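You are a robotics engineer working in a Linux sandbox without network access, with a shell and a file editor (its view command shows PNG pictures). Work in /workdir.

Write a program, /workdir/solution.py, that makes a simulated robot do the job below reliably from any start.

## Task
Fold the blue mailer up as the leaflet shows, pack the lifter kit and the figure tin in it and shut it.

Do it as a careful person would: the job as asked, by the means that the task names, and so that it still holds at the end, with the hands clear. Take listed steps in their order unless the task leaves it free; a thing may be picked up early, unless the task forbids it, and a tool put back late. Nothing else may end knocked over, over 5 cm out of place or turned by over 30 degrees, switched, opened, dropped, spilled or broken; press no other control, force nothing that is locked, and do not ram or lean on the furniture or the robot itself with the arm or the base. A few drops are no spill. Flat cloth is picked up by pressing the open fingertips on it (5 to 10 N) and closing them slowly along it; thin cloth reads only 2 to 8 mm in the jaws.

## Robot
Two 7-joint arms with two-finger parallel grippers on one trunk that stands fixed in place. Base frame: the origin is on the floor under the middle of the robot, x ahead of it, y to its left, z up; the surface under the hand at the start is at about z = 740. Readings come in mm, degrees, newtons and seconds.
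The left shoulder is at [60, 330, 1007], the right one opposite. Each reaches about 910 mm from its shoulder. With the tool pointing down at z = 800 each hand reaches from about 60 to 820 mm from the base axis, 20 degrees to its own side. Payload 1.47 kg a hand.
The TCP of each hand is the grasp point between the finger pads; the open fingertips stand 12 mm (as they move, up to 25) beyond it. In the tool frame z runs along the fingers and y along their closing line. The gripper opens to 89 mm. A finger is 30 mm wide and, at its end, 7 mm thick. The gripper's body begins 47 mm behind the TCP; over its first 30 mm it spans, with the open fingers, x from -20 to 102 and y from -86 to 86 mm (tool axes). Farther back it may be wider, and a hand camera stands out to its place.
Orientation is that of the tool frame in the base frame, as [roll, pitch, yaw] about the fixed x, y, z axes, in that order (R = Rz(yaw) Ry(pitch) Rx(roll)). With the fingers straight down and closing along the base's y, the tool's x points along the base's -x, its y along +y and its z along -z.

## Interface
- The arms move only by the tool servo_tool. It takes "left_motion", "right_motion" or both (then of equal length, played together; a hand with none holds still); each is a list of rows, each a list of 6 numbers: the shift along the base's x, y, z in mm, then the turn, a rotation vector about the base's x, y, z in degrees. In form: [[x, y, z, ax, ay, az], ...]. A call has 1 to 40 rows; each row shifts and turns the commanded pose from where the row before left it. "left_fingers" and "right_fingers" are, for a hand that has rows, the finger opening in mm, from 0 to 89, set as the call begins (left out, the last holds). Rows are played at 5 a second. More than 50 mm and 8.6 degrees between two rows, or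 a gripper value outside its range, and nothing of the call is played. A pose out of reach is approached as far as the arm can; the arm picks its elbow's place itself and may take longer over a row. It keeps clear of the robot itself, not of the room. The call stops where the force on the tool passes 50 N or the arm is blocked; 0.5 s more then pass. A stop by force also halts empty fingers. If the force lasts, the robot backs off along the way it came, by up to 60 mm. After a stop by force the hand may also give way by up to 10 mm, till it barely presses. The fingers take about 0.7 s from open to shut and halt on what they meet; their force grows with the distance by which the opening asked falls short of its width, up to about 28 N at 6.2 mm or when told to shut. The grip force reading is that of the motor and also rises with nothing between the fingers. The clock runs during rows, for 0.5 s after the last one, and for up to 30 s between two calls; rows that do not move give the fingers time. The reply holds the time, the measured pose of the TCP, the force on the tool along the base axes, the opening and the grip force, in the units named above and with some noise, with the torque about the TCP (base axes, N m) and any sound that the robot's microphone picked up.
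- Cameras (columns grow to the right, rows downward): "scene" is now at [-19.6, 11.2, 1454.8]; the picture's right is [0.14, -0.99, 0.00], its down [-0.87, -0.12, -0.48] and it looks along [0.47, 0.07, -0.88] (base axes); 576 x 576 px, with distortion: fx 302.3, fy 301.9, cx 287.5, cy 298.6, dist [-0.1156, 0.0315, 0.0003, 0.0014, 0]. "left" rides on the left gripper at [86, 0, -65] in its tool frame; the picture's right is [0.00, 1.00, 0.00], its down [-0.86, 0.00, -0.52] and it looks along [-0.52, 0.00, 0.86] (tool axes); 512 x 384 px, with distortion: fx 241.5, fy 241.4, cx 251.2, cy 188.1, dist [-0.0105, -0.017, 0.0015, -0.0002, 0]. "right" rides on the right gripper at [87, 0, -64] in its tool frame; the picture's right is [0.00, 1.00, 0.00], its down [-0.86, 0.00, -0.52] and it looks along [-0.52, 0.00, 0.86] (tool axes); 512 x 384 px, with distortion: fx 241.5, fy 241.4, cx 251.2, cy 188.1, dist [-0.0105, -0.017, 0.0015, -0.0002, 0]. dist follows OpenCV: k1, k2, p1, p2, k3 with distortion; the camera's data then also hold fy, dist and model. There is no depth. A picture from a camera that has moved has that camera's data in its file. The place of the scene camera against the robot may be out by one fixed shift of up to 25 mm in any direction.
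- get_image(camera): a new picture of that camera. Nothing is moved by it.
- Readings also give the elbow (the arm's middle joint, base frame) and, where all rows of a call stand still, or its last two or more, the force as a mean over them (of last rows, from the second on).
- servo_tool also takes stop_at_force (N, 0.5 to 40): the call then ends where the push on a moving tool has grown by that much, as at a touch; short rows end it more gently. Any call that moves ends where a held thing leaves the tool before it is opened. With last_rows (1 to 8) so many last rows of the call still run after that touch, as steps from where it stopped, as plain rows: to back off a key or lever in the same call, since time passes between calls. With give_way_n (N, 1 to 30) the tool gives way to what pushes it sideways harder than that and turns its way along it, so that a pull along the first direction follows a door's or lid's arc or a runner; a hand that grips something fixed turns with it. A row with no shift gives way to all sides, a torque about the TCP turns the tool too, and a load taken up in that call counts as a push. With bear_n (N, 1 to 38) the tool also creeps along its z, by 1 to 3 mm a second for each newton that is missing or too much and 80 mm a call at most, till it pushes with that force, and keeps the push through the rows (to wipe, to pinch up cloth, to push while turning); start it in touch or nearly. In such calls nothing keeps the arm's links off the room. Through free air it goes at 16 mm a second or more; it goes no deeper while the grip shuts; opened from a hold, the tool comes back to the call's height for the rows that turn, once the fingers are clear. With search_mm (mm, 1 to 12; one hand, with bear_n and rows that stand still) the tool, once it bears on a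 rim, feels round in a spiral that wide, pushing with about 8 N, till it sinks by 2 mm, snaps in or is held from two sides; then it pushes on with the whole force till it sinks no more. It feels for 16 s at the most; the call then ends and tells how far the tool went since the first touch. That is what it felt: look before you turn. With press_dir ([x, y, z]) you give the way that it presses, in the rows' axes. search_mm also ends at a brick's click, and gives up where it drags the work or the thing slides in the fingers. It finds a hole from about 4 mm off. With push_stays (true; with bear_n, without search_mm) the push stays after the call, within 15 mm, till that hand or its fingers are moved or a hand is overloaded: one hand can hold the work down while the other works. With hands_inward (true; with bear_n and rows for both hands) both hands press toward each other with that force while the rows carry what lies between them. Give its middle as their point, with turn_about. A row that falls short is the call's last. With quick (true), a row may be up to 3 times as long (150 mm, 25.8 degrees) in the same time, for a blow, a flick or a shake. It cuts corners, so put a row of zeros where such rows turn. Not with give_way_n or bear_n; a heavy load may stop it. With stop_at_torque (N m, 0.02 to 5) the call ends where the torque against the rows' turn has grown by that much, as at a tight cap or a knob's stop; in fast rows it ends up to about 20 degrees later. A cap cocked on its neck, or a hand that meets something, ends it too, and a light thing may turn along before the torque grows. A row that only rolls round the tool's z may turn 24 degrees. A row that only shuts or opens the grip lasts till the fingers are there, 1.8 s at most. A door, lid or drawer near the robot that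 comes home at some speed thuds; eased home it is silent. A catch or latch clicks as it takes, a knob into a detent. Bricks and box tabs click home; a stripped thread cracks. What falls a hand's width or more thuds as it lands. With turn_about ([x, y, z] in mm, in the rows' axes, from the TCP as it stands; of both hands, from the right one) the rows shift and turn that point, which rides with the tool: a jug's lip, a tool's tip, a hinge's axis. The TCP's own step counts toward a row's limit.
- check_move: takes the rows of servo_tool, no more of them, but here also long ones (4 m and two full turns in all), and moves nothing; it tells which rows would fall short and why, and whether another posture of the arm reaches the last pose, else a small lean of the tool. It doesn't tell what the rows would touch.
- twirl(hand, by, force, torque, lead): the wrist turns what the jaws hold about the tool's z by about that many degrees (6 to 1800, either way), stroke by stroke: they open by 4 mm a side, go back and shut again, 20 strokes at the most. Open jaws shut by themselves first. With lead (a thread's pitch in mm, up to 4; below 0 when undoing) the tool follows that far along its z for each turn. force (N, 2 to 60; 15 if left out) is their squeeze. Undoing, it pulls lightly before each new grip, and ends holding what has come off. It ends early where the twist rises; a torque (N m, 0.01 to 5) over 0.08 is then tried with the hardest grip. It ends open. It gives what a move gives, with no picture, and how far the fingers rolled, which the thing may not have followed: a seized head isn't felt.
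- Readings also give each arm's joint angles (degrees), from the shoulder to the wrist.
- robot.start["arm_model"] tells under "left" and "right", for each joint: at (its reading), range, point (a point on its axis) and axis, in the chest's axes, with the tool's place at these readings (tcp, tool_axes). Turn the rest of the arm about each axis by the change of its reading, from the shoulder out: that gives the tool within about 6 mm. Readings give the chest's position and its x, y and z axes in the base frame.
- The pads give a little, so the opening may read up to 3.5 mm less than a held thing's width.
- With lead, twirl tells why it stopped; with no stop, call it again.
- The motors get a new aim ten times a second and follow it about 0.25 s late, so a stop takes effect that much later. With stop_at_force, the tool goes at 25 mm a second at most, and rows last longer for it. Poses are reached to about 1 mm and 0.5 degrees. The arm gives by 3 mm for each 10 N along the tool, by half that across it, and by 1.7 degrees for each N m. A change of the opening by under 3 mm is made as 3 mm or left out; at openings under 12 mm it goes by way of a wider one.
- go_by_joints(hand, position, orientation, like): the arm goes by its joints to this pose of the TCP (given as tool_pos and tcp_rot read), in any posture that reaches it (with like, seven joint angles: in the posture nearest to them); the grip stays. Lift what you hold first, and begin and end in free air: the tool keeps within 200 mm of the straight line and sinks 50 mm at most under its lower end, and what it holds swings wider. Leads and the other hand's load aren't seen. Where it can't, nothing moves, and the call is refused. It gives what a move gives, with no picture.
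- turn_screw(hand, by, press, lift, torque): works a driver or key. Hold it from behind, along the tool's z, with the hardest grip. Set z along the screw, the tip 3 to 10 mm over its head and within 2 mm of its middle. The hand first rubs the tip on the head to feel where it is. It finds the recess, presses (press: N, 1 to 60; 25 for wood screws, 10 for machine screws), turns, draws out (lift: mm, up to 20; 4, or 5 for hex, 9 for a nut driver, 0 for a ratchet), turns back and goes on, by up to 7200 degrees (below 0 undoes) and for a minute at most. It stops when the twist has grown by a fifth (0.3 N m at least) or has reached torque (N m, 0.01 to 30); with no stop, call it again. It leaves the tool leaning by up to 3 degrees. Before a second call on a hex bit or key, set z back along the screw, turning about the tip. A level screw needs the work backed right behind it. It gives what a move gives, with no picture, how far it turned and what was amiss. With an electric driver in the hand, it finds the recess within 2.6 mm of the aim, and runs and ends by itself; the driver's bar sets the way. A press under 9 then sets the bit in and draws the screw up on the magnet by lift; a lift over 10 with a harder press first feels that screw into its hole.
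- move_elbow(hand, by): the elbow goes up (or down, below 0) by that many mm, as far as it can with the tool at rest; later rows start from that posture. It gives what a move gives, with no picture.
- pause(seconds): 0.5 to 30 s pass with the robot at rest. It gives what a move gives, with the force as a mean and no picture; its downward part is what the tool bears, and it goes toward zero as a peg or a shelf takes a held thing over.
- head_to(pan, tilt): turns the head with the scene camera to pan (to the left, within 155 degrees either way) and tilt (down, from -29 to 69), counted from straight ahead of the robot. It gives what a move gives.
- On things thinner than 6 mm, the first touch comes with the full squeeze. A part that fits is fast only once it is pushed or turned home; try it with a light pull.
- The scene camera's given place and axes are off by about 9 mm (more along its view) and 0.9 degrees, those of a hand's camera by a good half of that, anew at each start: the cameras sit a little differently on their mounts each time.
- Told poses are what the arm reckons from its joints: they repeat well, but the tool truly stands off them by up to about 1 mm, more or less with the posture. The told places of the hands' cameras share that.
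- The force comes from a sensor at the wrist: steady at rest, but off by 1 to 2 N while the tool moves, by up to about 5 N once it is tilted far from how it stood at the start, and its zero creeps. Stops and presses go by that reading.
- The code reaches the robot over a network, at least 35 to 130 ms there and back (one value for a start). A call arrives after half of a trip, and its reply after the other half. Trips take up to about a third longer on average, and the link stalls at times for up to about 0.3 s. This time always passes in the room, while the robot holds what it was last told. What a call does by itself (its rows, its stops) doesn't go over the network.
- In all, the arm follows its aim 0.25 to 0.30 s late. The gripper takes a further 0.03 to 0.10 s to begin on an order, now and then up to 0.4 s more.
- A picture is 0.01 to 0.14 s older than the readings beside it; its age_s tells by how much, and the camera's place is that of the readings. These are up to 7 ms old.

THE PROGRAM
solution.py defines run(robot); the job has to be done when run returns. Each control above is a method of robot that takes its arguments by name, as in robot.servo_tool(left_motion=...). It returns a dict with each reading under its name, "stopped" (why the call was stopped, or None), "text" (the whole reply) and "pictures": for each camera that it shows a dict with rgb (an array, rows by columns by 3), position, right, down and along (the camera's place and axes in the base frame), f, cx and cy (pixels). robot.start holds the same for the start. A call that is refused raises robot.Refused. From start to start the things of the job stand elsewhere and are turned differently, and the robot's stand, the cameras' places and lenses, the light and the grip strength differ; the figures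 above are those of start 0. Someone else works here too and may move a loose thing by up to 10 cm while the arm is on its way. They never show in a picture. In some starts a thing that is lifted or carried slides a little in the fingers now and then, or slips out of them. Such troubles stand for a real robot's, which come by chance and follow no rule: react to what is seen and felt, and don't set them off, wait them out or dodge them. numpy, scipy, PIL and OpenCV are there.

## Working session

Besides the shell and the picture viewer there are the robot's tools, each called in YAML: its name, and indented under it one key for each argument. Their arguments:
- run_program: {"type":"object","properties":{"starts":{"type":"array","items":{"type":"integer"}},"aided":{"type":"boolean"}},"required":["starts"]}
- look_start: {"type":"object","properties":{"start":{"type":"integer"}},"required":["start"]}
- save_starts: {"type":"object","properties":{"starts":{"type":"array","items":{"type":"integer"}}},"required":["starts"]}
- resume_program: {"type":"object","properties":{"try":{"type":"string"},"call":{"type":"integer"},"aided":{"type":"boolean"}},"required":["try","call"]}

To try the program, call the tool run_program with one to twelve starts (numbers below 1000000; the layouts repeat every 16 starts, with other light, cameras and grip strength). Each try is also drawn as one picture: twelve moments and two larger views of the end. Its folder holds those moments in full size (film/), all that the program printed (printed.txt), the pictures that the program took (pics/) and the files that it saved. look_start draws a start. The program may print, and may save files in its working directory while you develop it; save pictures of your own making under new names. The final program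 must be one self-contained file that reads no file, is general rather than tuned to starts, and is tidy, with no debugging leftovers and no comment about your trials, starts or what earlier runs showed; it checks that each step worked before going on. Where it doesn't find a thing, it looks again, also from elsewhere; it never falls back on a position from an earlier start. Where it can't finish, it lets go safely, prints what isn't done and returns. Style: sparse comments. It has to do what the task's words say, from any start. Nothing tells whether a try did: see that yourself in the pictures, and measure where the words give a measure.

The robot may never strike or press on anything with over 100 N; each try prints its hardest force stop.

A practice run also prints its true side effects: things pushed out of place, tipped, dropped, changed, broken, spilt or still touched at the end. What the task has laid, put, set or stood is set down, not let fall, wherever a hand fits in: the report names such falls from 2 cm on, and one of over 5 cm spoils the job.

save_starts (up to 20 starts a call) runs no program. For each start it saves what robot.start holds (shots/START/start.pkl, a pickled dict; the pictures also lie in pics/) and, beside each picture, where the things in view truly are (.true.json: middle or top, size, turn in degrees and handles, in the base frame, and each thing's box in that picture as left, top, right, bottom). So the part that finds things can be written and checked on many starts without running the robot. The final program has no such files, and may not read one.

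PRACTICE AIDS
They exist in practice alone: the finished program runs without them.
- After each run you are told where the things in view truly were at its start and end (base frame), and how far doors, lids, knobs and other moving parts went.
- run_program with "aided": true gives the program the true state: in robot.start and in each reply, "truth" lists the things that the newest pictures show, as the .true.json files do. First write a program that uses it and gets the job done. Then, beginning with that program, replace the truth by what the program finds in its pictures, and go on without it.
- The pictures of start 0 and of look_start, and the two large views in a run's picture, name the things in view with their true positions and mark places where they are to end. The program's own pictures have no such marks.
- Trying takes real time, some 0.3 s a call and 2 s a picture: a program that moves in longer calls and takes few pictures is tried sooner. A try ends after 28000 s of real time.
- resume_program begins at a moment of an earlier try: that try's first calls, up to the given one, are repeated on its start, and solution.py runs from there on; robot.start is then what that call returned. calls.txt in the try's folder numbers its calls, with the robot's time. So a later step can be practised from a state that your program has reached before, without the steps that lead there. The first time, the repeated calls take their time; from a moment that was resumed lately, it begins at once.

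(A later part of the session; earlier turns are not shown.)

```bash
cd /workdir; cat src/d_steps.py | sed -n 419,600p; cat src/z_dev.py
```

```text
    def where_is(self, name):
        """The middle of the thing's underside and the way to hold it."""
        foot, heading = self.eyes.goods[name]
        heading = (heading + 45) % 180 - 45
        return self.arms.local((foot, pointing(vec(cos(heading), sin(heading), 0))))

    def seek(self, name):
        self.park(RIGHT)
        for pan, tilt in (12, 60), (-25, 55), (-50, 55):
            self.robot.head_to(pan=pan, tilt=tilt)
            if self.eyes.find_good(name, ["scene", "right", "left"]):
                break
        else:
            self.eyes.goods[name] = None
        self.robot.head_to(pan=12, tilt=60)
        require(self.eyes.goods[name], f"the {name} is not to be seen")

    def pick(self, name):
        arms, (_, width, height) = self.arms, GOODS[name]
        if self.attempt or not self.eyes.goods[name]:
            self.seek(name)
        foot, rotation = self.where_is(name)
        for hover in 170, 65, 65, 65:
            arms.fly(RIGHT, [tip(foot + hover * Z, rotation)], width + 16)
            require(self.eyes.find_good(name, ["right"]), f"the {name} is not where it was")
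            before, (foot, fresh) = foot, self.where_is(name)
            rotation = fresh if hover > 100 or fresh[:, 0] @ rotation[:, 0] > 0 else turn(Z, 180) @ fresh
            if hover < 100 and np.linalg.norm((foot - before)[:2]) < 5:
                break
        grasp = tip(foot + (height - 10) * Z, rotation, width)
        arms.move(RIGHT, [shifted(grasp, 0, 0, 25)])
        require(arms.move(RIGHT, [grasp], step=5, stop_at_force=6), f"the fingers do not fit round the {name}")
        require(abs(arms.grip(RIGHT, width - 5) - width) < 3.5, f"the {name} is not in the jaws")

    def put_in(self, name, floor):
        arms, (_, width, height) = self.arms, GOODS[name]
        square, lift = pointing(V), height - 10
        (u, v, _), rotation = arms.pose(RIGHT)
        way = [((u, v, 36), rotation), ((-30, min(v, -185), 36), square), ((-30, -175, 36), square),
               ((-30, -160, 80), square), ((-30, -10, 80), square), ((0, 0, 76), square), ((0, 0, floor + 18), square)]
        self.laden = True
        arms.move(RIGHT, [tip(point + lift * Z, turned, width) for point, turned in way], step=20)
        require(abs(arms.opening(RIGHT) - width) < 3.5, f"the {name} has slipped out")
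        arms.move(RIGHT, [tip((0, 0, max(18, floor + lift - 2)), square, width)], step=2, stop_at_force=3)
        arms.grip(RIGHT, width + 5)
        self.laden = False
        arms.move(RIGHT, [tip((0, 0, 80), square, width)], step=20)
        self.rest({RIGHT: [tip((-30, -10, 110), square), (vec(-30, -10, 200), square)]})

    def lies_in_box(self, name, floor):
        if not self.eyes.find_good(name, ["right", "left", "scene"], floor):
            return False
        foot, rotation = self.where_is(name)
        span = np.abs(rotation[:2, :2]) @ GOODS[name][:2] / 2
        return (np.abs(foot[:2] - (5, 0)) + span < (48, 76)).all() and foot[2] < floor + 12

    def pack(self, name, floor):
        if self.attempt and self.lies_in_box(name, floor):
            return
        self.pick(name)
        self.put_in(name, floor)
        self.look()
        require(self.lies_in_box(name, floor), f"the {name} is not in the box")

    def hold_corner(self):
        """Presses on the left wall, with its outer edge nested between the fingertips."""
        arms, rotation = self.arms, pointing(-U, 60)

        def at(v, z):
            return tip((0, v, z), rotation, 10, np.sign(rotation[2, 1]))

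        arms.fly(LEFT, [ready_pose(LEFT), at(150, 110), at(100, RIM + 4)], 10)
        arms.move(LEFT, [at(82.7, RIM + 4)], step=4)
        require(arms.touch(LEFT, 7), "the left wall is not under the finger")
        arms.bear(LEFT, 15)
        arms.wait(1)
        self.confirm("lid", "tuck")

    def bring_lid_over(self):
        def behind(lid, gap=0):
            point = lid_point(lid, 15) if lid > 0 else lid_point(lid, 0, -SKIN) + vec(2 + gap, 0, -15)
            return tip(point, pointing(-U, -25), across=15)

        arms, lid = self.arms, min(self.angles["lid"], 0)
        start = behind(lid, 14)
        arms.fly(RIGHT, [(vec(40, -150, 260), pointing(V - U)), (vec(*start[0][:2], 250), start[1]), start], 0)
        arms.move(RIGHT, [behind(a) for a in sweep(lid - 3, 76, 4)])
        arms.wait(3 + 2 * self.attempt)
        self.rest({RIGHT: [behind(a) for a in sweep(76, 15, 8)] + [shifted(behind(15), 0, 0, 70)]})
        self.angles["lid"] = 31
        self.look("lid", "tuck")
        require(self.angles["lid"] > 18, "the lid does not come over")

    def tuck_in(self):
        """Bends the tuck flap under between two fingertips and presses the lid down; returns its height."""
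        arms, lid = self.arms, min(self.angles["lid"], 40)
        start = lid_push(lid, 22, 80, gap=9)
        arms.fly(RIGHT, [shifted(start, 0, -60, 80), shifted(start, 0, 0, 50), start], 80)
        arms.move(RIGHT, [lid_push(lid + (48 - lid) * k, 22 + 16 * k, 80, -14 * k) for k in sweep(0, 1, 0.15)])
        for tuck in (68, 85, 102, 118):
            pose, opening = lid_wedge(48, tuck)
            arms.move(RIGHT, [pose] * 2, opening)
        arms.move(RIGHT, [lid_wedge(a, 118)[0] for a in sweep(48, 68, 2)])
        pose, opening = lid_wedge(69, 100)
        arms.move(RIGHT, [pose] * 2, opening)
        arms.move(RIGHT, [lid_push(71, 38, 60)] * 2, 60)
        down = arms.move(RIGHT, [lid_push(a, 38, 60, -5) for a in sweep(71, 90, 2)], stop_at_force=10)
        arms.nudge(RIGHT, 0, 0, 28)
        if down or arms.position(RIGHT)[2] < 125:
            arms.fly(RIGHT, [tip((-38, 0, RIM + 22), pointing(V))] * 3 + [tip((-38, 0, RIM + 12), pointing(V))], 0)
            arms.touch(RIGHT, 16, 6)
            arms.wait(2)
        return arms.position(RIGHT)[2] - 24.5

    def shut(self):
        arms = self.arms
        self.hold_corner()
        if self.angles["lid"] <= 18:
            self.bring_lid_over()
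        height = self.tuck_in()
        self.rest({RIGHT: [shifted(arms.pose(RIGHT), 0, 0, 60), (vec(-30, -150, 220), pointing(V))]})
        self.rest({LEFT: [shifted(arms.pose(LEFT), 0, 15, 20), ready_pose(LEFT)]})
        self.angles.update(lid=91, tuck=89)
        self.look("lid")
        require(height < RIM + 3 and self.angles["lid"] > 80, "the lid is not shut")

    def insist(self, step, *arguments):
        """Runs a step; after trouble it lets go, measures the mailer anew and tries again."""
        for self.attempt in range(4):
            try:
                if self.attempt:
                    self.take_stock()
                return step(*arguments)
            except (Failed, self.robot.Refused) as trouble:
                print("Trouble:", trouble)
                self.retreat()
        raise Failed("it has not worked in four attempts")

    def work(self):
        steps = [("front wall", self.fold_front_wall), ("back wall", self.fold_back_wall),
                 ("right ears", self.fold_ears, RIGHT), ("left ears", self.fold_ears, LEFT),
                 ("left wall", self.roll_side, LEFT), ("right wall", self.roll_side, RIGHT),
                 ("right wing", self.fold_wing, RIGHT), ("left wing", self.fold_wing, LEFT),
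                 ("tuck flap", self.lay_lid_back), ("packing the kit", self.pack, "lifter kit", 3),
                 ("packing the tin", self.pack, "figure tin", 22), ("shutting the lid", self.shut)]
        try:
            self.survey()
            while steps:
                self.insist(*steps[0][1:])
                steps.pop(0)
        except (Failed, self.robot.Refused) as trouble:
            print(f"Not done ({trouble}):", ", ".join(step[0] for step in steps))


def run(robot):
    Job(robot).work()


# ---- development shim ----
import sys, pickle, time
np.set_printoptions(precision=1, suppress=True, linewidth=200)
def truth_name(h):
    if isinstance(h,str): return {'front':'front wall','back':'back wall','lid':'lid','tuck':'tuck flap','floor':'blue mailer'}[h]
    s=HAND[h[1]]
    if h[0]=='ear': return f"{s} {'back' if h[2]>0 else 'front'} ear"
    return s+' '+{'outer':'outer wall','top':'wall top','inner':'inner wall','wing':'lid wing'}[h[0]]
def short(h): return h if isinstance(h,str) else h[0][:3]+'LR'[h[1]<0]+('' if len(h)<3 else 'bf'[h[2]<0])
class Spy:
    def __init__(s,robot):
        s.r=robot; s.start=robot.start; s.Refused=robot.Refused; s.n=0; s.rec=[]; s.log=[]; s.job=None; s.T={}; s.stamp={}; s.looks=[]; s.snap={'maps':None}
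    def where(s):
        f=sys._getframe(2); w=[]
        while f:
            if f.f_locals.get('self').__class__.__name__=='Job' and f.f_code.co_name not in('look','insist','work','track'): w.append(f'{f.f_code.co_name}:{f.f_lineno}')
            f=f.f_back
        return '<'.join(w[:1]+w[1:][-1:])
    def __getattr__(s,name):
        def call(**kw):
            try: o=getattr(s.r,name)(**kw)
            except s.Refused as e: print('!!Refused',name,str(e)[:200]); raise
            s.n+=1; w=s.where(); j=s.job; e=j.eyes
            s.snap[s.n]=dict(state=e.state(),mounts=e.mounts.copy(),tints=dict(e.tints),fixed=set(e.fixed),goods=dict(e.goods),holder=j.holder,aim=None if o.get('stopped') or 'bear_n' in kw else dict(j.arms.aim))
            if e.room is not None: s.snap['maps']=s.snap['maps'] or [np.int16(np.clip(m,-100,100)) for m in(e.inland,e.room)]
            if name=='get_image':
                T={t['name'].replace('blue mailer ',''):t for t in o.get('truth') or []}; s.T.update(T); s.stamp.update({k:s.n for k in T})
                s.rec.append(dict(n=s.n,cam=kw['camera'],where=w,truth=T,angles=dict(s.job.angles),place=np.array(s.job.eyes.place),reply={k:v for k,v in o.items() if k.startswith(('left_','right_'))}))
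                if o.get('heard'): print(s.n,'heard',o['heard'])
            elif name in('go_by_joints','move_elbow'): print(s.n,w,name,kw['hand'],np.round(o[kw['hand']+'_joint angles']).astype(int),o[kw['hand']+'_elbow'],'!!'+o['stopped'] if o['stopped'] else '')
            elif name=='servo_tool':
                s.log.append(dict(n=s.n,where=w,kw=kw,o={k:v for k,v in o.items() if k not in('pictures','truth')}))
                a=s.job.arms; t=''
                for side,h in HAND.items():
                    if h+'_motion' in kw:
                        p=a.axes.T@(np.array(o[h+'_tool_pos'])-a.origin)
                        t+=f" {h[0]}{p} e{p-a.pose(side)[0]} F{a.axes.T@o[h+'_ft_force']} w{o[h+'_gripper_width']} j{np.round(o[h+'_joint angles']).astype(int)}"
                x=[l for l in o['text'].split('\n') if 'out of reach' in l or 'heard' in l]
                st=o['stopped'] and ('touch' if 'stop_at_force' in kw and 'limit' not in o['stopped'] and 'left the' not in o['stopped'] else '!!'+o['stopped'][:110])
                print(s.n,w,t,st or '',*['!!'+l[:200] if 'reach' in l else l for l in x])
            return o
        return call
_track=Eyes.track
def track(self,h):
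    s=self.robot; before=self.state(); t0=time.process_time(); r=_track(self,h)
    new={k:t for k,t in s.T.items() if s.stamp[k]>s.n-3}; m=new.get('blue mailer')
    err=m and np.r_[self.place[:2]-m['centre'][:2],self.place[2]-m['yaw']-90]
    tr={k:new.get(truth_name(k),{}).get('now',np.nan) for k in self.angles}
    s.snap[s.n]['state']=self.state()
    s.looks.append(dict(n=s.n,before=before,after=self.state(),hinges=list(h),fixed=set(self.fixed),mounts=self.mounts.copy(),tints=dict(self.tints),truth=new,ok=r))
    print(s.n,'LOOK' if r else '!!LOOK',s.where(),self.place,'err',err,'q',np.round(self.quality).astype(int),' '.join(f"{short(k)}{'*'*(k in h)}={a:.0f}/{tr[k]:.0f}" for k,a in self.angles.items() if (k in h and (len(h)<6 or abs(a)>4)) or abs(a-tr[k])>5),m and m['tilt'] and f"tilt={m['tilt']}" or '',f'{time.process_time()-t0:.0f}s')
    return r
Eyes.track=track
_spot=Eyes.spot
def spot(self,name,view,foot=10):
    f=_spot(self,name,view,foot); t=self.robot.T.get(name)
    print(self.robot.n,'SPOT',name,view.camera,f and (f[0],round(f[1]%180)),f'miss {self.miss:.2f}','err',f and t and (f[0]-t['centre']+[0,0,t['size'][2]/2],round((f[1]-t['yaw']+90)%180-90,1)))
    return f
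Eyes.spot=spot
_cal=Eyes.calibrate
def calibrate(self):
    r=_cal(self); print('CALIB',r,self.place,self.mounts.round(1).tolist(),{k:round(v,2) for k,v in self.tints.items()},[tuple(int(x) for x in self.support([v],self.state())) for v in self.survey]); return r
Eyes.calibrate=calibrate
_clear=Eyes.clear_place
def clear_place(self,flat):
    r=_clear(self,flat); print('PLACE',flat,self.place,'->',r); return r
Eyes.clear_place=clear_place
_init=Job.__init__
def init(self,robot): robot.job=self; _init(self,robot)
Job.__init__=init
_run=run
def run(robot):
    s=Spy(robot)
    try: _run(s)
    finally:
        for k in('rec','log','looks','snap'): pickle.dump(getattr(s,k),open(k+'.pkl','wb'))
        print('.'*1480)
```

```bash
cd /workdir; cat src/b_eyes.py
```

```text
class Eyes:
    """Keeps the mailer's place and hinge angles, by fitting the card to the edges in pictures."""

    CAMERAS = "left", "right", "scene"

    def __init__(self, robot):
        self.robot, self.card = robot, Card()
        self.place = vec(400, 150, 0)
        self.angles = dict.fromkeys(self.card.names, 0)
        self.mounts = np.zeros((3, 7))
        self.tints = dict.fromkeys(self.CAMERAS, 0.66)
        self.fixed = {"floor"}
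        self.survey, self.goods = [], {}
        self.inland = self.room = None

    def frame(self):
        return vec(*self.place[:2], TABLE), turn(Z, self.place[2])

    def state(self):
        return np.r_[self.place, list(self.angles.values())]

    def keep(self, state):
        self.place = state[:3]
        self.angles.update(zip(self.card.names, state[3:]))

    def view(self, camera):
        picture = self.robot.get_image(camera=camera)["pictures"][camera]
        return View(camera, picture, self.mounts[self.CAMERAS.index(camera)], self.tints[camera])

    def fit(self, views, state, slack, play, reaches):
        """Robust least squares; `slack` and `play` tell how far the state and the mounts may be expected to be out."""
        size = len(state)
        start = np.r_[state, self.mounts.ravel()]
        now, stiffness = start.copy(), np.r_[slack, np.ravel(play)] ** -2.0
        for reach in reaches:
            rotations, shifts = folded = self.card.fold(now[:size])
            axes = np.einsum("nij,nj->ni", rotations, self.card.axes)
            pivots = np.einsum("nij,nj->ni", rotations, self.card.pivots) + shifts
            normal, pull = np.diag(stiffness), stiffness * (start - now)
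            for view in views:
                match, (eye, sight) = view.match(self.card, folded, reach), view.pose()
                moment = np.radians(np.cross(match.points, match.gain))
                slope, first = np.zeros((len(moment), len(now))), size + 7 * self.CAMERAS.index(view.camera)
                slope[:, :2] = match.gain[:, :2]
                slope[:, 2] = moment[:, 2] - np.radians(np.cross(vec(*now[:2], 0), match.gain)[:, 2])
                slope[:, 3:size] = moment @ axes.T - np.radians(match.gain @ np.cross(axes, pivots).T)
                slope[:, 3:size] *= self.card.carries[match.panel, :-1]
                slope[:, first:first + 7] = np.c_[-match.gain @ sight, (np.radians(np.cross(eye, match.gain)) - moment) @ sight,
                                                  np.ones(len(moment))]
                weight = 0.3 * match.merit / (1 + (4 * match.offset / reach) ** 2)
                normal += slope.T @ (weight[:, None] * slope)
                pull += slope.T @ (weight * match.offset)
            now += np.linalg.solve(normal, pull)
            self.mounts[:] = now[size:].reshape(3, 7)
        return now[:size]

    def support(self, views, state, reach=3):
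        """How many edge points the pictures bear out, and how many they deny."""
        folded = self.card.fold(state)
        matches = [view.match(self.card, folded, reach) for view in views]
        return sum(match.merit.sum() for match in matches), sum(match.against.sum() for match in matches)

    def search(self, views, state, yaws):
        """The place at which the card's shadow, cast from each camera onto the table, covers most blue."""
        maps = [view.from_above(view.layers[..., 1] - view.layers[..., 2]) for view in views]
        best = -np.inf, state
        for yaw in yaws:
            rotations, shifts = self.card.fold(np.r_[state[:2], yaw, state[3:]])
            score = 0
            for view, seen in zip(views, maps):
                eye, shadow = view.pose()[0], np.zeros((201, 201), np.float32)
                for outline, rotation, shift in zip(self.card.outlines, rotations, shifts):
                    rays = outline @ rotation.T + shift - eye
                    flat = eye[:2] + rays[:, :2] * (eye[2] - TABLE) / np.maximum(-rays[:, 2:], 30) - state[:2]
                    cv2.fillPoly(shadow, [np.int32(np.round(flat[:, ::-1] / CELL + 100))], 1)
                score = score + cv2.filter2D(seen, -1, shadow, borderType=cv2.BORDER_CONSTANT)
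            cell = np.unravel_index(score[:170].argmax(), score.shape)
            if score[cell] > best[0]:
                best = score[cell], np.r_[GRID[cell][:2], yaw, state[3:]]
        return best[1]

    def find_blank(self):
        self.mounts[:] = 0
        for pan, tilt in ((12, 60), (-15, 55), (40, 55)):
            self.robot.head_to(pan=pan, tilt=tilt)
            view = self.view("scene")
            state = self.search([view], self.state(), range(-180, 180, 4))
            state = self.fit([view], state, [10, 10, 5] + [1e-3] * len(self.angles), np.full((3, 7), 1e-3), (8, 6, 4, 4))
            borne_out, denied = self.support([view], state, 5)
            if borne_out > max(90, 2 * denied):
                self.keep(state)
                self.survey = [view]
                return
        raise Failed("the flat mailer is not to be seen")

    def collect(self, camera):
        self.survey.append(self.view(camera))

    def calibrate(self):
        """Finds how the cameras sit on their mounts, and the card's tint in each; returns whether all views agree."""
        fixed, hands = [1e-3] * len(self.angles), self.survey[1:-1]
        play = [[5, 5, 5, 0.6, 0.6, 0.6, 1]] * 2 + [[20, 20, 20, 1, 1, 1, 0.3]]
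        state = self.search(hands, self.state(), self.place[2] + np.arange(-6, 7, 2))
        self.mounts[2, :3] += self.survey[0].pose()[1].T @ np.r_[(state - self.state())[:2], 0]
        state = self.fit(self.survey, state, [30, 30, 10] + fixed, play, (14, 14, 10, 10, 7, 5, 4, 3, 3, 3))
        self.keep(state)
        origin, axes = self.frame()
        face = origin + np.moveaxis(np.mgrid[-100:250:10, -60:61:10, 3:4], 0, -1)[:, :, 0] @ axes.T
        for camera in self.CAMERAS:
            tints = np.ravel([sample(view.tint, view.project(face)) for view in self.survey if view.camera == camera])
            self.tints[camera] = float(np.median(tints[(tints > 0) & (tints < 0.85)]))
        return all(borne_out > 3 * denied for borne_out, denied in (self.support([view], state) for view in self.survey))

    def scan(self, views, state, hinge):
        index = 3 + self.card.names.index(hinge)
        angles = state[index] + np.arange(-150, 151, 1.5 if hinge in ("back", "lid") else 3)
        best = -np.inf, state
        for angle in angles[(angles > (-110 if hinge == "lid" else -12)) & (angles < 125)]:
            trial = state.copy()
            trial[index] = angle
            score = np.subtract(*self.support(views, trial, 5)) - 0.04 * abs(angle - state[index])
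            if score > best[0]:
                best = score, trial
        return best[1]

    def refine(self, views, state, hinges):
        slack = [8, 8, 4] + [8 if name in hinges else 0.01 if name in self.fixed else 2.5 for name in self.angles]
        play = [[0.7, 0.7, 0.7, 0.1, 0.1, 0.1, 0.2]] * 2 + [[4, 4, 4, 0.3, 0.3, 0.3, 0.2]]
        mounts = self.mounts.copy()
        state = self.fit(views, state, slack, play, (9, 7))
        for hinge in hinges:
            state = self.scan(views, state, hinge)
        self.mounts[:] = mounts
        state = self.fit(views, state, slack, play, (8, 6, 4, 3, 3, 3))
        support = self.support(views, state)
        self.mounts[:] = mounts
        return state, *support

    def track(self, hinges):
        """Measures the mailer anew; the named hinges may stand anywhere. Returns whether it was found."""
        views, expected = [self.view(camera) for camera in self.CAMERAS], self.state()
        best = self.refine(views, expected, hinges)
        for loose in hinges, [name for name in self.angles if name in hinges or name not in self.fixed]:
            if best[1] > max(250, 12 * best[2]):
                break
            other = self.refine(views, self.search(views, expected, expected[2] + np.arange(-40, 41, 4)), loose)
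            if other[1] - other[2] > 1.1 * (best[1] - best[2]) + 15:
                best = other
        self.quality = best[1:]
        if best[1] < max(100, 2.5 * best[2]):
            return False
        self.keep(best[0])
        return True

    def spot(self, name, view, foot=10):
        """Fits the thing's rounded box to the patch of its colour: its foot's middle and its heading, or None."""
        size, eye = vec(*GOODS[name]), view.pose()[0]
        redness, yellowness = np.moveaxis(-np.diff(np.log(view.rgb + 4)), 2, 0)
        if name == "lifter kit":
            mask, radius = (yellowness > 0.55) & (yellowness > redness + 0.38) & (redness > -0.1), 1
        else:
            mask, radius = (redness > 0.35) & (redness > yellowness + 0.12), 2.5
        _, labels = cv2.connectedComponents(cv2.dilate(np.uint8(mask), np.ones((3, 3))))
        corners = (np.argwhere(np.ones((2, 2, 2))) - 0.5) * (size - 2 * radius) + size * Z / 2
        ways = np.array([cos(np.arange(0, 360, 10)), sin(np.arange(0, 360, 10))])
        best = 1.5, None
        for label in np.flatnonzero(np.bincount(labels[mask], minlength=1) > 60):
            pixels = cv2.convexHull(np.float32(np.argwhere((labels == label) & mask)[:, ::-1]))[:, 0]
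            rays = view.rays(pixels)
            top = eye + rays * (TABLE + foot + size[2] - eye[2]) / np.minimum(rays[:, 2:], -0.05)
            middle, sides, angle = cv2.minAreaRect(np.float32(top[:, :2]))
            if not 0.6 < max(sides) / size[0] < 1.6 or read_map(self.inland, vec(*middle)) < 0:
                continue

            def misses(guess):
                points = guess[:3] + corners @ turn(Z, guess[3]).T
                rounding = radius * view.picture["f"] / np.linalg.norm(points - eye, axis=1, keepdims=True)
                gaps = (view.project(points) @ ways + rounding).max(0) - (pixels @ ways).max(0) - guess[4]
                return np.r_[gaps / (1 + gaps ** 2) ** 0.25, (guess[2] - TABLE - foot) / 4, 2 * (guess[4] - 0.5)]

            found = least_squares(misses, [*middle, TABLE + foot, angle + 90 * (sides[0] < sides[1]), 0.5])
            if np.linalg.norm(found.fun) / 6 < best[0]:
                best = np.linalg.norm(found.fun) / 6, (found.x[:3], found.x[3])
        self.miss = best[0]
        return best[1]

    def find_good(self, name, cameras, foot=10):
        for camera in cameras:
            found = self.spot(name, self.view(camera), foot)
            if found:
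                self.goods[name] = found
                return True
        return False

    def map_table(self):
        """Notes, from the survey's scene picture, how far each spot lies from the table's edge and from other things."""
        view = self.survey[0]
        red, green, blue = np.moveaxis(np.log(view.from_above(view.rgb) + 4), 2, 0)
        origin, axes = self.frame()
        blank = np.uint8(self.card.panel_at((GRID - origin) @ axes) >= 0)
        near = cv2.distanceTransform(1 - blank, cv2.DIST_L2, 3) * CELL
        off = [part - np.median(part[(near > 10) & (near < 60)]) for part in (red - green, green - blue, green)]
        wood = (np.abs(off[0]) < 0.14) & (np.abs(off[1]) < 0.25) & (off[2] > -0.6)
        wood = cv2.morphologyEx(np.uint8(wood), cv2.MORPH_OPEN, np.ones((3, 3))) > 0
        _, labels = cv2.connectedComponents(np.uint8(wood | (near < 10)), connectivity=4)
        free = labels == labels[blank > 0][0]
        table = np.zeros_like(blank)
        cv2.fillConvexPoly(table, cv2.convexHull(np.argwhere(free & wood)[:, ::-1].astype(np.int32)), 1)
        things = cv2.morphologyEx(table & ~free, cv2.MORPH_OPEN, np.ones((7, 7)))
        self.inland, self.room = depth_map(table), depth_map(1 - things)
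        for name in GOODS:
            self.goods[name] = self.spot(name, view)

    def clear_place(self, flat):
        """The place that suits the arms best, with room for the card and the hands."""
        places = np.moveaxis(np.mgrid[300:481:10, 50:281:10, -12:13:2], 0, -1).reshape(-1, 3).astype(float)
        x, y, yaw = places.T

        def lack(depths, points, margin):
            u, v = np.transpose(points)[..., None]
            spots = np.stack([x + u * cos(yaw) - v * sin(yaw), y + u * sin(yaw) + v * cos(yaw)], -1)
            return np.maximum(margin - read_map(depths, spots).min(0), 0)

        goods = np.zeros(GRID.shape[:2], np.uint8)
        for name, found in self.goods.items():
            if found:
                goods |= (np.abs((GRID - found[0]) @ turn(Z, found[1]))[..., :2] < np.divide(GOODS[name][:2], 2)).all(-1)
        end = 270 if flat else 215
        reach = [(u, v) for u in (-50, 0, 50) for v in (-228, 228)] + [(end, v) for v in (-70, 0, 70)]
        reach += [(u, v) for u in (-110, 110, 190) for v in (-135, 135)]
        cost = lack(self.room, reach, 14) + lack(self.inland, [(-DEPTH, -WIDTH), (-DEPTH, WIDTH)], 30)
        if not flat:
            cost += lack(depth_map(1 - goods), [(-60, -290), (-24, -290), (12, -290), (-90, -240), (90, -240)], 15)
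        strain = ((x - 395) / 15) ** 2 + ((y - 140) / 30) ** 2 + (yaw / 1.5) ** 2
        return places[np.argmin(3 * cost + strain + np.hypot(x - self.place[0], y - self.place[1]) / 20)]
```

```bash
cd /workdir; cat dev/kin.py dev/kinjob.py dev/k7.py dev/k8.py dev/mkexp.py dev/show.sh; ls runs | tail -8
```

```text
import numpy as np, pickle
from scipy.spatial.transform import Rotation as Rot
np.set_printoptions(precision=1,suppress=True,linewidth=200)
S=pickle.load(open('/workdir/shots/0/start.pkl','rb'))
M=S['arm_model']
def fk(h,q):
    m=M[h]; R=np.eye(3); t=np.zeros(3); pts=[];ax=[]
    for i in range(7):
        a=np.array(m['axis'][i]); a/=np.linalg.norm(a); p=np.array(m['point'][i])
        pts.append(R@p+t+[0,0,1007]); ax.append(R@a)
        Ri=Rot.from_rotvec(a*np.radians(q[i]-m['at'][i])).as_matrix()
        t=t+R@(p-Ri@p); R=R@Ri
    return R@np.array(m['tcp'])+t+[0,0,1007], R@np.array(m['tool_axes']).T, np.array(pts), np.array(ax)
if __name__=='__main__':
    for h in('left','right'):
        for q in ([0]*7,[90,0,0,90,0,90,0],M[h]['at'],[106.4, -116.0, -59.1, 156.7, -72.1, 126.0, -175.6],[163.7, -91.4, -87.0, 103.7, -90.5, 70.5, -175.1]):
            p,R,P,A=fk(h,q); print(h,q,p,Rot.from_matrix(R).as_euler('xyz',degrees=True),P[3],P[5])
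    for s in range(16):
        d=pickle.load(open(f'/workdir/shots/{s}/start.pkl','rb'))
        print(s,d['left_tool_pos'],d['right_tool_pos'],d['left_joint angles'],d['right_joint angles'],d['chest position'],d['head pan, tilt'])
import sys; sys.path.insert(0,'/workdir/dev')
from fake import *
def make(over={}):
    G={}
    src=''.join(open(f'/workdir/src/{n}.py').read()+'\n' for n in('a_head',))+'\n'*(0)
    exec(src,G); exec(open('/workdir/src/b_model.py').read(),G); exec(open('/workdir/src/c_arms.py').read(),G); exec(compile(open('/workdir/src/d_steps.py').read(),'d','exec'),G); G.update(over)
    G['GOODS']={"lifter kit": (100, 52, 19), "figure tin": (70, 44, 17)}
    class Eyes:
        def __init__(s,r):
            s.angles=dict.fromkeys(G['cut_out'](),0); s.n=0; s.fixed={'floor'}
        def frame(s): return np.array([*s.place[:2],740.]),G['turn'](G['Z'],s.place[2])
        def find_blank(s): pass
        def collect(s,c): pass
        def map_table(s): pass
        def calibrate(s): return True
        def track(s,h):
            if 'back' in h and 75<s.angles['back']<85: s.angles['back']=77
            return True
        def clear_place(s,flat): return s.goal if flat else s.goal2
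        def find_good(s,name,cams,foot=10):
            if foot!=10: s.goods[name]=(np.r_[s.place[:2],740+foot],s.place[2]+90)
            return True
    G['Eyes']=Eyes
    A=G['Arms']; A.holds_card=lambda s,side:True
    def touch(s,side,depth,force=2): s.nudge(side,0,0,-depth/2); return True
    A.touch=touch; g=A.grip
    A.grip=lambda s,side,w:g(s,side,w)+4
    A.opening=lambda s,side:{'roll_side':9,'put_in':s.reply['right_gripper_width']+4}.get(sys._getframe(1).f_code.co_name,s.reply[G['HAND'][side]+'_gripper_width'])
    ti=G['Job'].tuck_in; G['Job'].tuck_in=lambda s:(ti(s),60)[1]
    c=[0]
    def force(s,side):
        f=sys._getframe(1); return np.array([0 if 'slack' not in f.f_locals else -5,0,0])
    A.force=force
    return G
def simulate(G,start,goal,goods=((430,-150,20),(450,-250,100)),stages=None,goal2=None):
    r=Fake(); j=G['Job'](r); e=j.eyes; e.place=np.array(start,float); e.goal=np.array(goal,float); e.goal2=np.array(goal if goal2 is None else goal2,float)
    e.goods={n:(np.array([g[0],g[1],750.]),g[2]) for n,g in zip(G['GOODS'],goods)}
    (stages or (lambda j:j.work()))(j); return r
def troubles(r):
    out={}
    for w,h,err,q,sw,gap,jump,el,P in r.log:
        t=[]
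        if err>3: t.append('SHORT')
        if q[3]<38: t.append('stretch')
        if sw<8 and 'survey' not in w: t.append('swivel')
        if gap<165: t.append('gap')
        if jump>32: t.append('jump')
        t+= [f'j{i+1}' for i in range(7) if min(q[i]-LO[i],HI[i]-q[i])<1]
        if t: out.setdefault(h[0]+' '+w,set()).update(t)
    return out
if __name__=='__main__':
    import time; G=make()
    for p in eval(sys.argv[1]):
        t=time.time(); r=simulate(G,p,p); print(p,r.rows,round(time.time()-t,1))
        for k,v in troubles(r).items(): print('   ',k,*sorted(v))
import sys; sys.path.insert(0,'/workdir/dev')
from kinjob import *
def body(P):
    t=np.linspace(0,1,11)[:,None]; col=P[0]+t*[0,0,-260]; fore=np.vstack([P[3]+t*(P[4]-P[3]),P[5]+t*(P[6]-P[5])])
    return np.sqrt(((col[:,None]-fore[None])**2).sum(-1).min())
def table(r,hand):
    out=[]
    for l in r.log:
        if l[1]!=hand: continue
        k=l[0].split('<')[0].split(':')[0]+'<'+l[0].split('<')[-1].split(':')[0]
        if not out or out[-1][0]!=k: out.append((k,[]))
        out[-1][1].append(l)
    for k,L in out:
        q=np.array([l[3] for l in L]); P=np.array([l[8] for l in L]); sg=1 if hand=='left' else -1
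        print(f"{k:32s} sw {L[0][4]:4.0f}->{L[-1][4]:4.0f} elbow y{(sg*P[:,2:4,1]).max():4.0f} z{P[-1,3,2]:5.0f} wrist y{(sg*P[:,5,1]).max():4.0f} body{min(body(p) for p in P):4.0f} gap{min(l[5] for l in L):4.0f} j2 {q[:,1].max():4.0f} j7 {q[:,6].min():4.0f}",'SHORT'*int(max(l[2] for l in L)>3))
if __name__=='__main__':
    G=make(eval(sys.argv[3]) if len(sys.argv)>3 else {}); p=eval(sys.argv[1])
    table(simulate(G,p,p,goods=((440,p[1]-330,20),(470,p[1]-420,100))),sys.argv[2])
import sys; sys.path.insert(0,'/workdir/dev')
from k7 import *
G=make(); globals().update({k:G[k] for k in 'tip pointing U V Z vec flap_push ready_pose RIM DEPTH turn'.split()})
c=C['left']
def manifold(p,R):
    import fake
    lo,hi=fake.LO.copy(),fake.HI.copy(); fake.LO[6],fake.HI[6]=-400,400; fake.LO[4],fake.HI[4]=-400,400
    q,err=c.ik([-110,48,120,135,0,60,-150],p,R,80); out={}
    for sg in(1,-1):
        x=q.copy(); prev=c.null(x)[0]*sg
        for _ in range(70):
            nv,P,_=c.null(x); nv=nv*np.sign(nv@prev); prev=nv; s=swivel('left',P)
            for t in (0,15,30,45,60,75):
                if abs(s-t)<abs(out.get(t,(t+4,))[0]-t): out[t]=(s,x.copy(),P)
            x,err=c.ik(x+nv*3,p,R)
            if err>1: break
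    fake.LO[:],fake.HI[:]=lo,hi
    return out
for o in ((390,150),(390,220),(390,80)):
  print(o)
  for name,pose in dict(ready=ready_pose(1),earb0=flap_push(1,vec(DEPTH,85,15),-1,0,36,14),earf0=flap_push(1,vec(-DEPTH,85,15),1,0,36,14),earf1=flap_push(1,vec(-DEPTH,85,15),1,154,43),side0=tip((-24,236,12),pointing(-U,30)),side1=tip((-24,200,8),pointing(-U,45)),side2=tip((-24,85,10),pointing(-U)),wing=flap_push(1,vec(DEPTH,77,122),-1,0,42,14),corner=tip((0,83,RIM),pointing(-U,60))).items():
    m=manifold(pose[0]+[*o,740],pose[1]); print(f'{name:7s}',' | '.join(f"{t}: y{P[2:4,1].max():.0f} j5 {q[4]:.0f} j6 {q[5]:.0f} j7 {q[6]:.0f}" for t,(s,q,P) in sorted(m.items()) if t>0))
"""mkexp.py RUN CALL expfile: builds solution.py that restores the Job's state at that call and runs work() from expfile."""
import sys,pickle,base64,zlib,os,numpy as np
run,n,f=sys.argv[1],int(sys.argv[2]),sys.argv[3]; d=f'/workdir/runs/{run}/'
if os.path.exists(d+'snap.pkl'):
    S=pickle.load(open(d+'snap.pkl','rb')); st=dict(S[n]); st['maps']=S['maps']
else:
    L=[l for l in pickle.load(open(d+'looks.pkl','rb')) if l['n']<=n][-1]
    st=dict(state=L['after'],mounts=L['mounts'],tints=L['tints'],fixed=L['fixed'],goods={},holder=None,aim=None,maps=None)
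blob=base64.b64encode(zlib.compress(pickle.dumps(st))).decode()
open('/tmp/exp.py','w').write(f'''
import base64,zlib
def restore(self):
    st=pickle.loads(zlib.decompress(base64.b64decode("{blob}"))); e=self.eyes
    e.keep(st['state']); e.mounts[:]=st['mounts']; e.tints=st['tints']; e.fixed=st['fixed']; e.goods=st['goods']; self.holder=st['holder']
    if st['maps']: e.inland,e.room=(np.float32(m) for m in st['maps'])
    if st['aim']: self.arms.aim=st['aim']
    self.arms.origin,self.arms.axes=e.frame(); self.robot.n={n}
def peek(self,cam='scene'):
    self.robot.get_image(camera=cam); T=self.robot.rec[-1]['truth']; m=T.get('blue mailer',{{}})
    print('   TRUE',m.get('centre'),m.get('yaw'),'tilt',m.get('tilt'),{{k:t['now'] for k,t in T.items() if abs(t.get('now',0))>2}})
'''+open(f).read()+'''
def _work(self):
    restore(self)
    try: work(self)
    except Failed as e: print('FAILED',e)
Job.work=_work
''')
os.system('/workdir/build.sh dev /tmp/exp.py')
#!/bin/sh
# show.sh RUN from to [j]
if [ -n "$4" ]; then F='s/xxxx//'; else F='s/ j\[[^]]*\]//g'; fi
awk -v a=$2 -v b=$3 '{ if ($1+0>0) n=$1+0; if (n>=a && n<=b) print }' /workdir/runs/$1/printed.txt | grep -v '^\.\.\.\.' | sed -E "$F; s/  +/ /g; s/\[ /[/g; s/ out of reach, approached as far as the arm can//; s/\(1 is at the shoulder\)//; s/np.float64//g; s/array//g" | cut -c1-${W:-230}
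051_start2
052_start5
053_start5
055_start208
055_start209
055_start210
055_start213
056_start210
```

```bash
cd /workdir; cat dev/fake.py; cat dev/x3.py; sed -n '/def lift_front_edge/,/def fold_back_wall/p' src_v1/d_steps.py; grep -n "def " src_v1/d_steps.py | head -60
```

```text
"""Kinematic stand-in for the robot."""
import sys, pickle, numpy as np, math
from scipy.spatial.transform import Rotation as Rot
np.set_printoptions(precision=0,suppress=True,linewidth=220)
S=pickle.load(open('/workdir/shots/0/start.pkl','rb')); M=S['arm_model']
LO,HI=np.array(M['left']['range']).T
class Chain:
    def __init__(s,h):
        m=M[h]; s.a=np.array(m['axis']); s.a/=np.linalg.norm(s.a,axis=1)[:,None]; s.p=np.array(m['point'])+[0,0,1007]; s.at=np.array(m['at'])
        s.K=np.array([np.cross(np.eye(3),a) for a in s.a]); s.K2=s.K@s.K; s.tcp=np.array(m['tcp'])+[0,0,1007]; s.R=np.array(m['tool_axes']).T
        s.d=np.diff(np.vstack([s.p,s.tcp]),axis=0)
    def fk(s,q):
        t=np.radians(q-s.at); Rs=np.eye(3)+np.sin(t)[:,None,None]*s.K+(1-np.cos(t))[:,None,None]*s.K2
        for i in range(1,7): Rs[i]=Rs[i-1]@Rs[i]
        P=np.vstack([s.p[0],s.p[0]+np.cumsum((Rs@s.d[:,:,None])[...,0],0)]); A=(Rs@s.a[:,:,None])[...,0]
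        return P,A,Rs[6]@s.R
    def jac(s,q,p,R):
        P,A,b=s.fk(q); D=R@b.T; d=P[7]-P[:7]
        e=np.r_[p-P[7],150*(D[2,1]-D[1,2]),150*(D[0,2]-D[2,0]),150*(D[1,0]-D[0,1])]
        J=np.array([A[:,1]*d[:,2]-A[:,2]*d[:,1],A[:,2]*d[:,0]-A[:,0]*d[:,2],A[:,0]*d[:,1]-A[:,1]*d[:,0],*(300*A.T)])*(math.pi/180)
        return e,J
    def ik(s,q,p,R,n=12,tol=0.5):
        q=np.array(q,float)
        for _ in range(n):
            e,J=s.jac(q,p,R); err=np.linalg.norm(e)
            if err<tol: break
            for _ in range(3):
                d=J.T@np.linalg.solve(J@J.T+0.02*np.eye(6),e); bad=((q<=LO+1e-6)&(d<0))|((q>=HI-1e-6)&(d>0))
                if not bad.any(): break
                J=J*~bad
            q=np.clip(q+d*min(1,15/max(1e-9,np.abs(d).max())),LO,HI)
        return q,err
    def null(s,q):
        P,A,R=s.fk(q); return np.linalg.svd(s.jac(q,P[7],R)[1])[2][-1],P,R
C={h:Chain(h) for h in('left','right')}
def swivel(h,P):
    Sh,E,W=P[0],P[3],P[5]; a=(W-Sh)/np.linalg.norm(W-Sh); up=np.array([0,0,1])-a*a[2]; up/=np.linalg.norm(up); e=E-Sh; out=np.cross(up,a)*(1 if h=='left' else -1)
    return math.degrees(math.atan2(e@out,e@up))
def cloud(P,R):
    t=np.linspace(0,1,6)[:,None]; fl=P[7]-150*R[:,2]
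    return np.vstack([P[0]+t*[0,0,-260],P[0]+t*(P[3]-P[0]),P[3]+t*(P[5]-P[3]),P[6]+t*(fl-P[6])])
class Fake:
    class Refused(Exception): pass
    def __init__(s,q0=None):
        s.q={h:np.array(S[h+'_joint angles']) for h in C}; s.w={h:89 for h in C}; s.cmd={}
        for h in C: P,A,R=C[h].fk(s.q[h]); s.cmd[h]=(P[7],R)
        s.log=[]; s.start=s.reply(); s.rows=0
    def reply(s,stopped=None,text=''):
        o=dict(stopped=stopped,text=text,heard='click')
        for h in C:
            P,A,R=C[h].fk(s.q[h])
            o.update({h+'_tool_pos':P[7],h+'_tcp_rot':Rot.from_matrix(R).as_euler('xyz',degrees=True),h+'_ft_force':np.zeros(3),h+'_gripper_width':s.w[h],h+'_joint angles':s.q[h].copy(),h+'_elbow':P[3]})
        return o
    def where(s):
        f=sys._getframe(2); w=[]
        while f:
            if f.f_locals.get('self').__class__.__name__=='Job': w.append(f'{f.f_code.co_name}:{f.f_lineno}')
            f=f.f_back
        return '<'.join(w[:2])
    def servo_tool(s,**kw):
        w=s.where(); hs=[h for h in C if h+'_motion' in kw]; n=len(kw[hs[0]+'_motion']); s.rows+=n
        for h in hs:
            if h+'_fingers' in kw: s.w[h]=kw[h+'_fingers']
        for k in range(n):
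            errs={}
            for h in hs:
                r=np.array(kw[h+'_motion'][k]); assert np.linalg.norm(r[:3])<=50 and np.linalg.norm(r[3:])<=8.6
                m=2 if np.linalg.norm(r)>15 else 1; D=Rot.from_rotvec(np.radians(r[3:])/m).as_matrix(); q0=s.q[h]
                for _ in range(m):
                    s.cmd[h]=(s.cmd[h][0]+r[:3]/m,D@s.cmd[h][1]); s.q[h],errs[h]=C[h].ik(s.q[h],*s.cmd[h])
                errs[h]=(errs[h],np.abs(s.q[h]-q0).max())
            F={h:C[h].fk(s.q[h]) for h in C}; a,b=(cloud(F[h][0],F[h][2]) for h in C)
            gap=np.sqrt(((a[:,None]-b[None])**2).sum(-1).min())
            for h in hs: s.log.append((w,h,errs[h][0],s.q[h].copy(),swivel(h,F[h][0]),gap,errs[h][1],F[h][0][3],F[h][0]))
        for h in hs:
            if errs[h][0]>3:
                P,A,R=F[h]; s.cmd[h]=(P[7],R); return s.reply(text='out of reach')
        return s.reply()
    def head_to(s,pan,tilt): return s.reply()
    def pause(s,seconds): return s.reply()
    def move_elbow(s,hand,by):
        c=C[hand]; q=s.q[hand]; z0=c.fk(q)[0][3][2]
        for _ in range(120):
            nv,P,R=c.null(q); need=z0+by-P[3][2]; g=c.fk(q+nv)[0][3][2]-P[3][2]
            if abs(need)<3: break
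            x,err=c.ik(q+nv*np.clip(need/g,-3,3),*s.cmd[hand])
            if err>1: break
            q=x
        s.q[hand]=q; return s.reply()
    def go_by_joints(s,hand,position,orientation,like):
        c=C[hand]; p=np.array(position); R=Rot.from_euler('xyz',orientation,degrees=True).as_matrix(); q,err=c.ik(like,p,R,60)
        for _ in range(30):
            nv=c.null(q)[0]; q,err=c.ik(q+nv*np.clip(nv@(like-q),-5,5),p,R)
        s.q[hand]=q; s.cmd[hand]=(p,R); return s.reply()
def work(self):
    arms=self.arms; peek(self)
    away=backed(arms.pose(RIGHT),70); here=arms.pose(RIGHT)
    for k in (10,20,35,70):
        arms.fly(RIGHT,[backed(here,k)]); peek(self)
    arms.fly(RIGHT,[(vec(away[0][0],-170,270),away[1])]); peek(self)
    self.rest({RIGHT:[]}); peek(self)
1:def park_pose(side):
6:def rest_pose(side):
10:def ready_pose(side):
14:def front_grip(angle, lean, sink=0):
20:def wall_grip(side, v=40, lean=45):
25:def tuck_grip(side, back=90, lid=0, tuck=0):
32:def flap_push(side, root, toward, angle, radius, gap=0):
40:def lid_point(lid, back_from_tuck, gap=0):
46:def lid_push(lid, back_from_tuck, opening, tilt=0, gap=0):
52:def lid_wedge(lid, tuck):
61:    def __init__(self, robot):
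66:    def look(self, *hinges):
70:    def rest(self, ways):
81:    def pin(self, side, point, rotation, force):
88:    def pinch(self, side, pose, opening):
94:    def let_go(self, side, opening):
99:    def survey(self):
120:    def pry_front_edge(self, table):
139:    def fold_front_wall(self):
157:        def under(angle):
162:        def holding(floor):
191:    def slide_to(self, x, y, yaw):
204:    def fold_back_wall(self):
207:        def behind(angle, radius=200):
230:    def fold_flap(self, side, root, toward, radii, over):
231:        def pushing(angle, gap=0):
242:    def fold_ears(self, side):
255:    def hold_tuck(self, side):
262:    def roll_side(self, side, first):
266:        def at(v, z, rotation, opening=0, finger=0):
269:        def raising(angle, opening=0):
273:        def rolling(angle):
306:    def fold_wing(self, side):
312:    def lay_lid_back(self):
325:    def pack(self, name, floor):
350:    def hold_corner(self):
354:        def at(v, z):
364:    def shut(self):
367:        def behind(lid, gap=0):
403:    def work(self):
426:def run(robot):
```

View /workdir/start0/pics/000_scene.png

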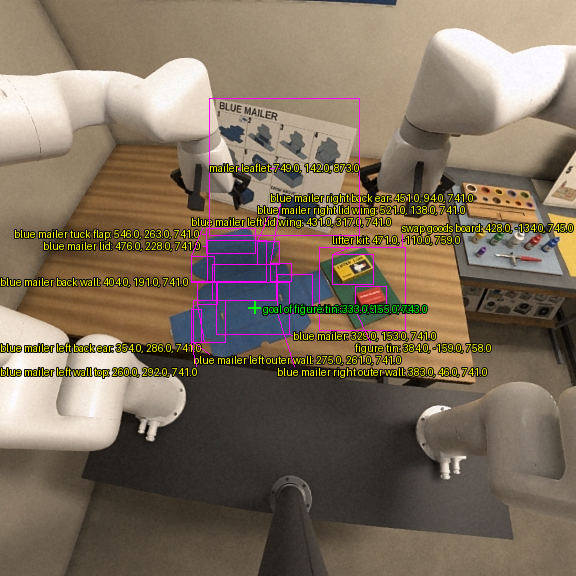

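```bash
cd /workdir; sed -n 1,22p src_v1/d_steps.py; sed -n 99,203p src_v1/d_steps.py; cat src_v1/a_head.py | grep -n "ELBOW\|POSTURE"
```

```text
def park_pose(side):
    """In the base frame, clear of the scene camera's view."""
    return vec(400, 390 * side, TABLE + 320), pointing(-side * V - U / 2, 15 * side)


def rest_pose(side):
    return vec(-20, 200 * side, 260), pointing(-side * V, 55 * side)


def ready_pose(side):
    return vec(-24, 230 * side, 190), pointing(-U, 45 * side)


def front_grip(angle, lean, sink=0):
    """Holds the front wall, folded to an angle."""
    pivot = vec(-DEPTH, 0, SKIN - sink)
    return swing((pivot + vec(0, -30 - lean / 3, 59.4), pointing(V, -lean)), pivot, V, angle - 90)


def wall_grip(side, v=40, lean=45):
    """Holds the upright front wall from one side, out of the other hand's way."""
    return vec(-DEPTH, v * side, 60), pointing(-side * V, lean * side)
    def survey(self):
        arms = self.arms
        arms.travel({side: [arms.local(park_pose(side))] for side in HAND}, {LEFT: 89, RIGHT: 89})
        for side in HAND:
            arms.set_posture(side)
        self.eyes.find_blank()
        for side in HAND:
            middle = self.eyes.frame()[0]
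            for camera, sideways, back in ((-U - side * V / 3, 10, 0), (U - side * V / 2, 10, -15), (-side * V, 31, 0)):
                rotation = pointing(camera, side * sideways, back)
                position = middle + vec(20, 0, 0) - rotation @ (vec(86, 0, -65) + 300 * vec(-0.52, 0, 0.86))
                stretch = (position - 247 * rotation[:, 2] - vec(60, 330 * side, 0)) * vec(1, 1, 0)
                position -= stretch * max(0, 1 - 540 / np.linalg.norm(stretch))
                arms.fly(side, [arms.local((position, rotation))])
                self.eyes.collect(HAND[side])
            arms.fly(side, [arms.local(park_pose(side))])
        self.eyes.calibrate()
        arms.origin, arms.axes = self.eyes.frame()
        self.rest({LEFT: [], RIGHT: []})
        self.look()

    def pry_front_edge(self, table):
        """Lifts the front edge by pushing on it with the side of a fingertip."""
        arms, rotation = self.arms, turn(V, 3) @ pointing(V)
        edge = -DEPTH - WALL
        start = tip((edge - 11, -30, table + 4), rotation)
        arms.fly(RIGHT, [shifted(start, 0, 0, 8), start])
        if not arms.touch(RIGHT, 6.5, 1.5):
            arms.nudge(RIGHT, 0, 0, start[0][2] - 3.3 - arms.position(RIGHT)[2])
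        slack = arms.force(RIGHT)[0]
        arms.nudge(RIGHT, 8, 0, 0, step=2)
        for _ in range(6):
            if slack - arms.force(RIGHT)[0] > 4:
                break
            arms.nudge(RIGHT, 2, 0, 0, step=1)
        foot, reach = arms.pose(RIGHT), 2 * DEPTH + WALL
        arms.move(RIGHT, [shifted(foot, reach * (1 - cos(a)) + 1.2 * np.sqrt(a), 0, reach * sin(a))
                          for a in np.r_[0.3, 0.7, 1.2, 2:36]], step=8)
        arms.fly(RIGHT, [shifted(arms.pose(RIGHT), -12, 0, 0), shifted(arms.pose(RIGHT), -25, 0, 0)])

    def fold_front_wall(self):
        arms, reach = self.arms, 2 * DEPTH + WALL
        leaning = pointing(U, 40, 15)
        arms.travel({LEFT: [(vec(60, 110, 170), pointing(-V)), (vec(85, 30, 100), leaning)],
                     RIGHT: [(vec(-150, -90, 170), pointing(V)), (vec(-130, -30, 100), pointing(V))]},
                    {LEFT: 0, RIGHT: 0})
        self.look()
        self.pin(LEFT, vec(92, -20, 0), leaning, 10)
        above = tip((-100, -30, 9), turn(V, 3) @ pointing(V))
        arms.fly(RIGHT, [shifted(above, 0, 0, 20), above])
        arms.touch(RIGHT, 12)
        table = arms.position(RIGHT)[2] - above[0][2] + 9 - 2 * SKIN
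        arms.nudge(RIGHT, 0, 0, 8)
        self.pry_front_edge(table)
        arms.bear(LEFT, 20)
        self.eyes.rise = 10
        self.look("rise")

        def under(angle):
            rotation = turn(V, np.interp(angle, [50, 80], [-20, -10])) @ pointing(V, np.interp(angle, [25, 70], [0, -lean]))
            point = DEPTH - (reach - 3) * cos(angle), -30, SKIN + reach * sin(angle)
            return tip(point, rotation, 60, -1, beyond=np.interp(angle, [7, 40, 80], [15, 11, 24]))

        def holding(floor):
            pose = front_grip(np.interp(floor, [45, 80], [90, 80]), lean)
            return shifted(pose, 2 * DEPTH * (1 - cos(floor)), 0, 2 * DEPTH * sin(floor))

        for lean in range(0, 36, 4):
            if arms.stretch(RIGHT, holding(80)) < REACH:
                break
        arms.move(RIGHT, [shifted(under(7), -15, 0, 50), shifted(under(7), -15, 0, 0), under(7)], 60)
        arms.move(RIGHT, [under(a) for a in sweep(7, 80, 3)])
        arms.move(RIGHT, [holding(80)] * 4, 0, step=8)
        if not 1.5 < arms.opening(RIGHT) < 5.5:
            raise Failed("the front wall is not in the jaws")
        arms.wait(2)
        arms.move(RIGHT, [holding(a) for a in sweep(80, 45, 4)])
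        self.rest({LEFT: [shifted(arms.pose(LEFT), 0, 20, 40), (vec(70, 200, 160), leaning),
                          (vec(70, 230, 240), pointing(U - V, 40))]})
        arms.move(RIGHT, [holding(a) for a in sweep(45, 0, 5)])
        self.eyes.rise = 0
        self.angles.update(front=90, back=33)
        self.look("back")
        self.slide_to(*self.eyes.clear_place())
        arms.move(RIGHT, [front_grip(a, lean, np.interp(a, [138, 147], [0, 4]))
                          for a in np.r_[sweep(90, 138, 4), sweep(138, 147, 2)]])
        arms.wait(4)
        arms.move(RIGHT, [front_grip(a, lean) for a in sweep(147, 87, 6)])
        self.let_go(RIGHT, 40)
        self.angles.update(front=86, back=30)
        self.look("front", "back")

    def slide_to(self, x, y, yaw):
        """Slides the mailer over the table by its front wall."""
        arms, held = self.arms, self.arms.pose(RIGHT)
        start, goal = self.eyes.place, vec(x, y, yaw)
        aside = start + np.r_[arms.axes[:2, 1] * 20, 0]
        path = []
        for place in [aside] + [aside + (goal - aside) * k for k in sweep(0, 1, 0.1)]:
            axes = turn(Z, place[2])
            path.append(arms.local((vec(*place[:2], arms.origin[2]) + axes @ held[0], axes @ held[1])))
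        arms.move(RIGHT, path, step=15)
        self.eyes.place = goal
        self.look("back")

15:POSTURE = [-110, 48, 120, 135, 0, 60, -90]
```

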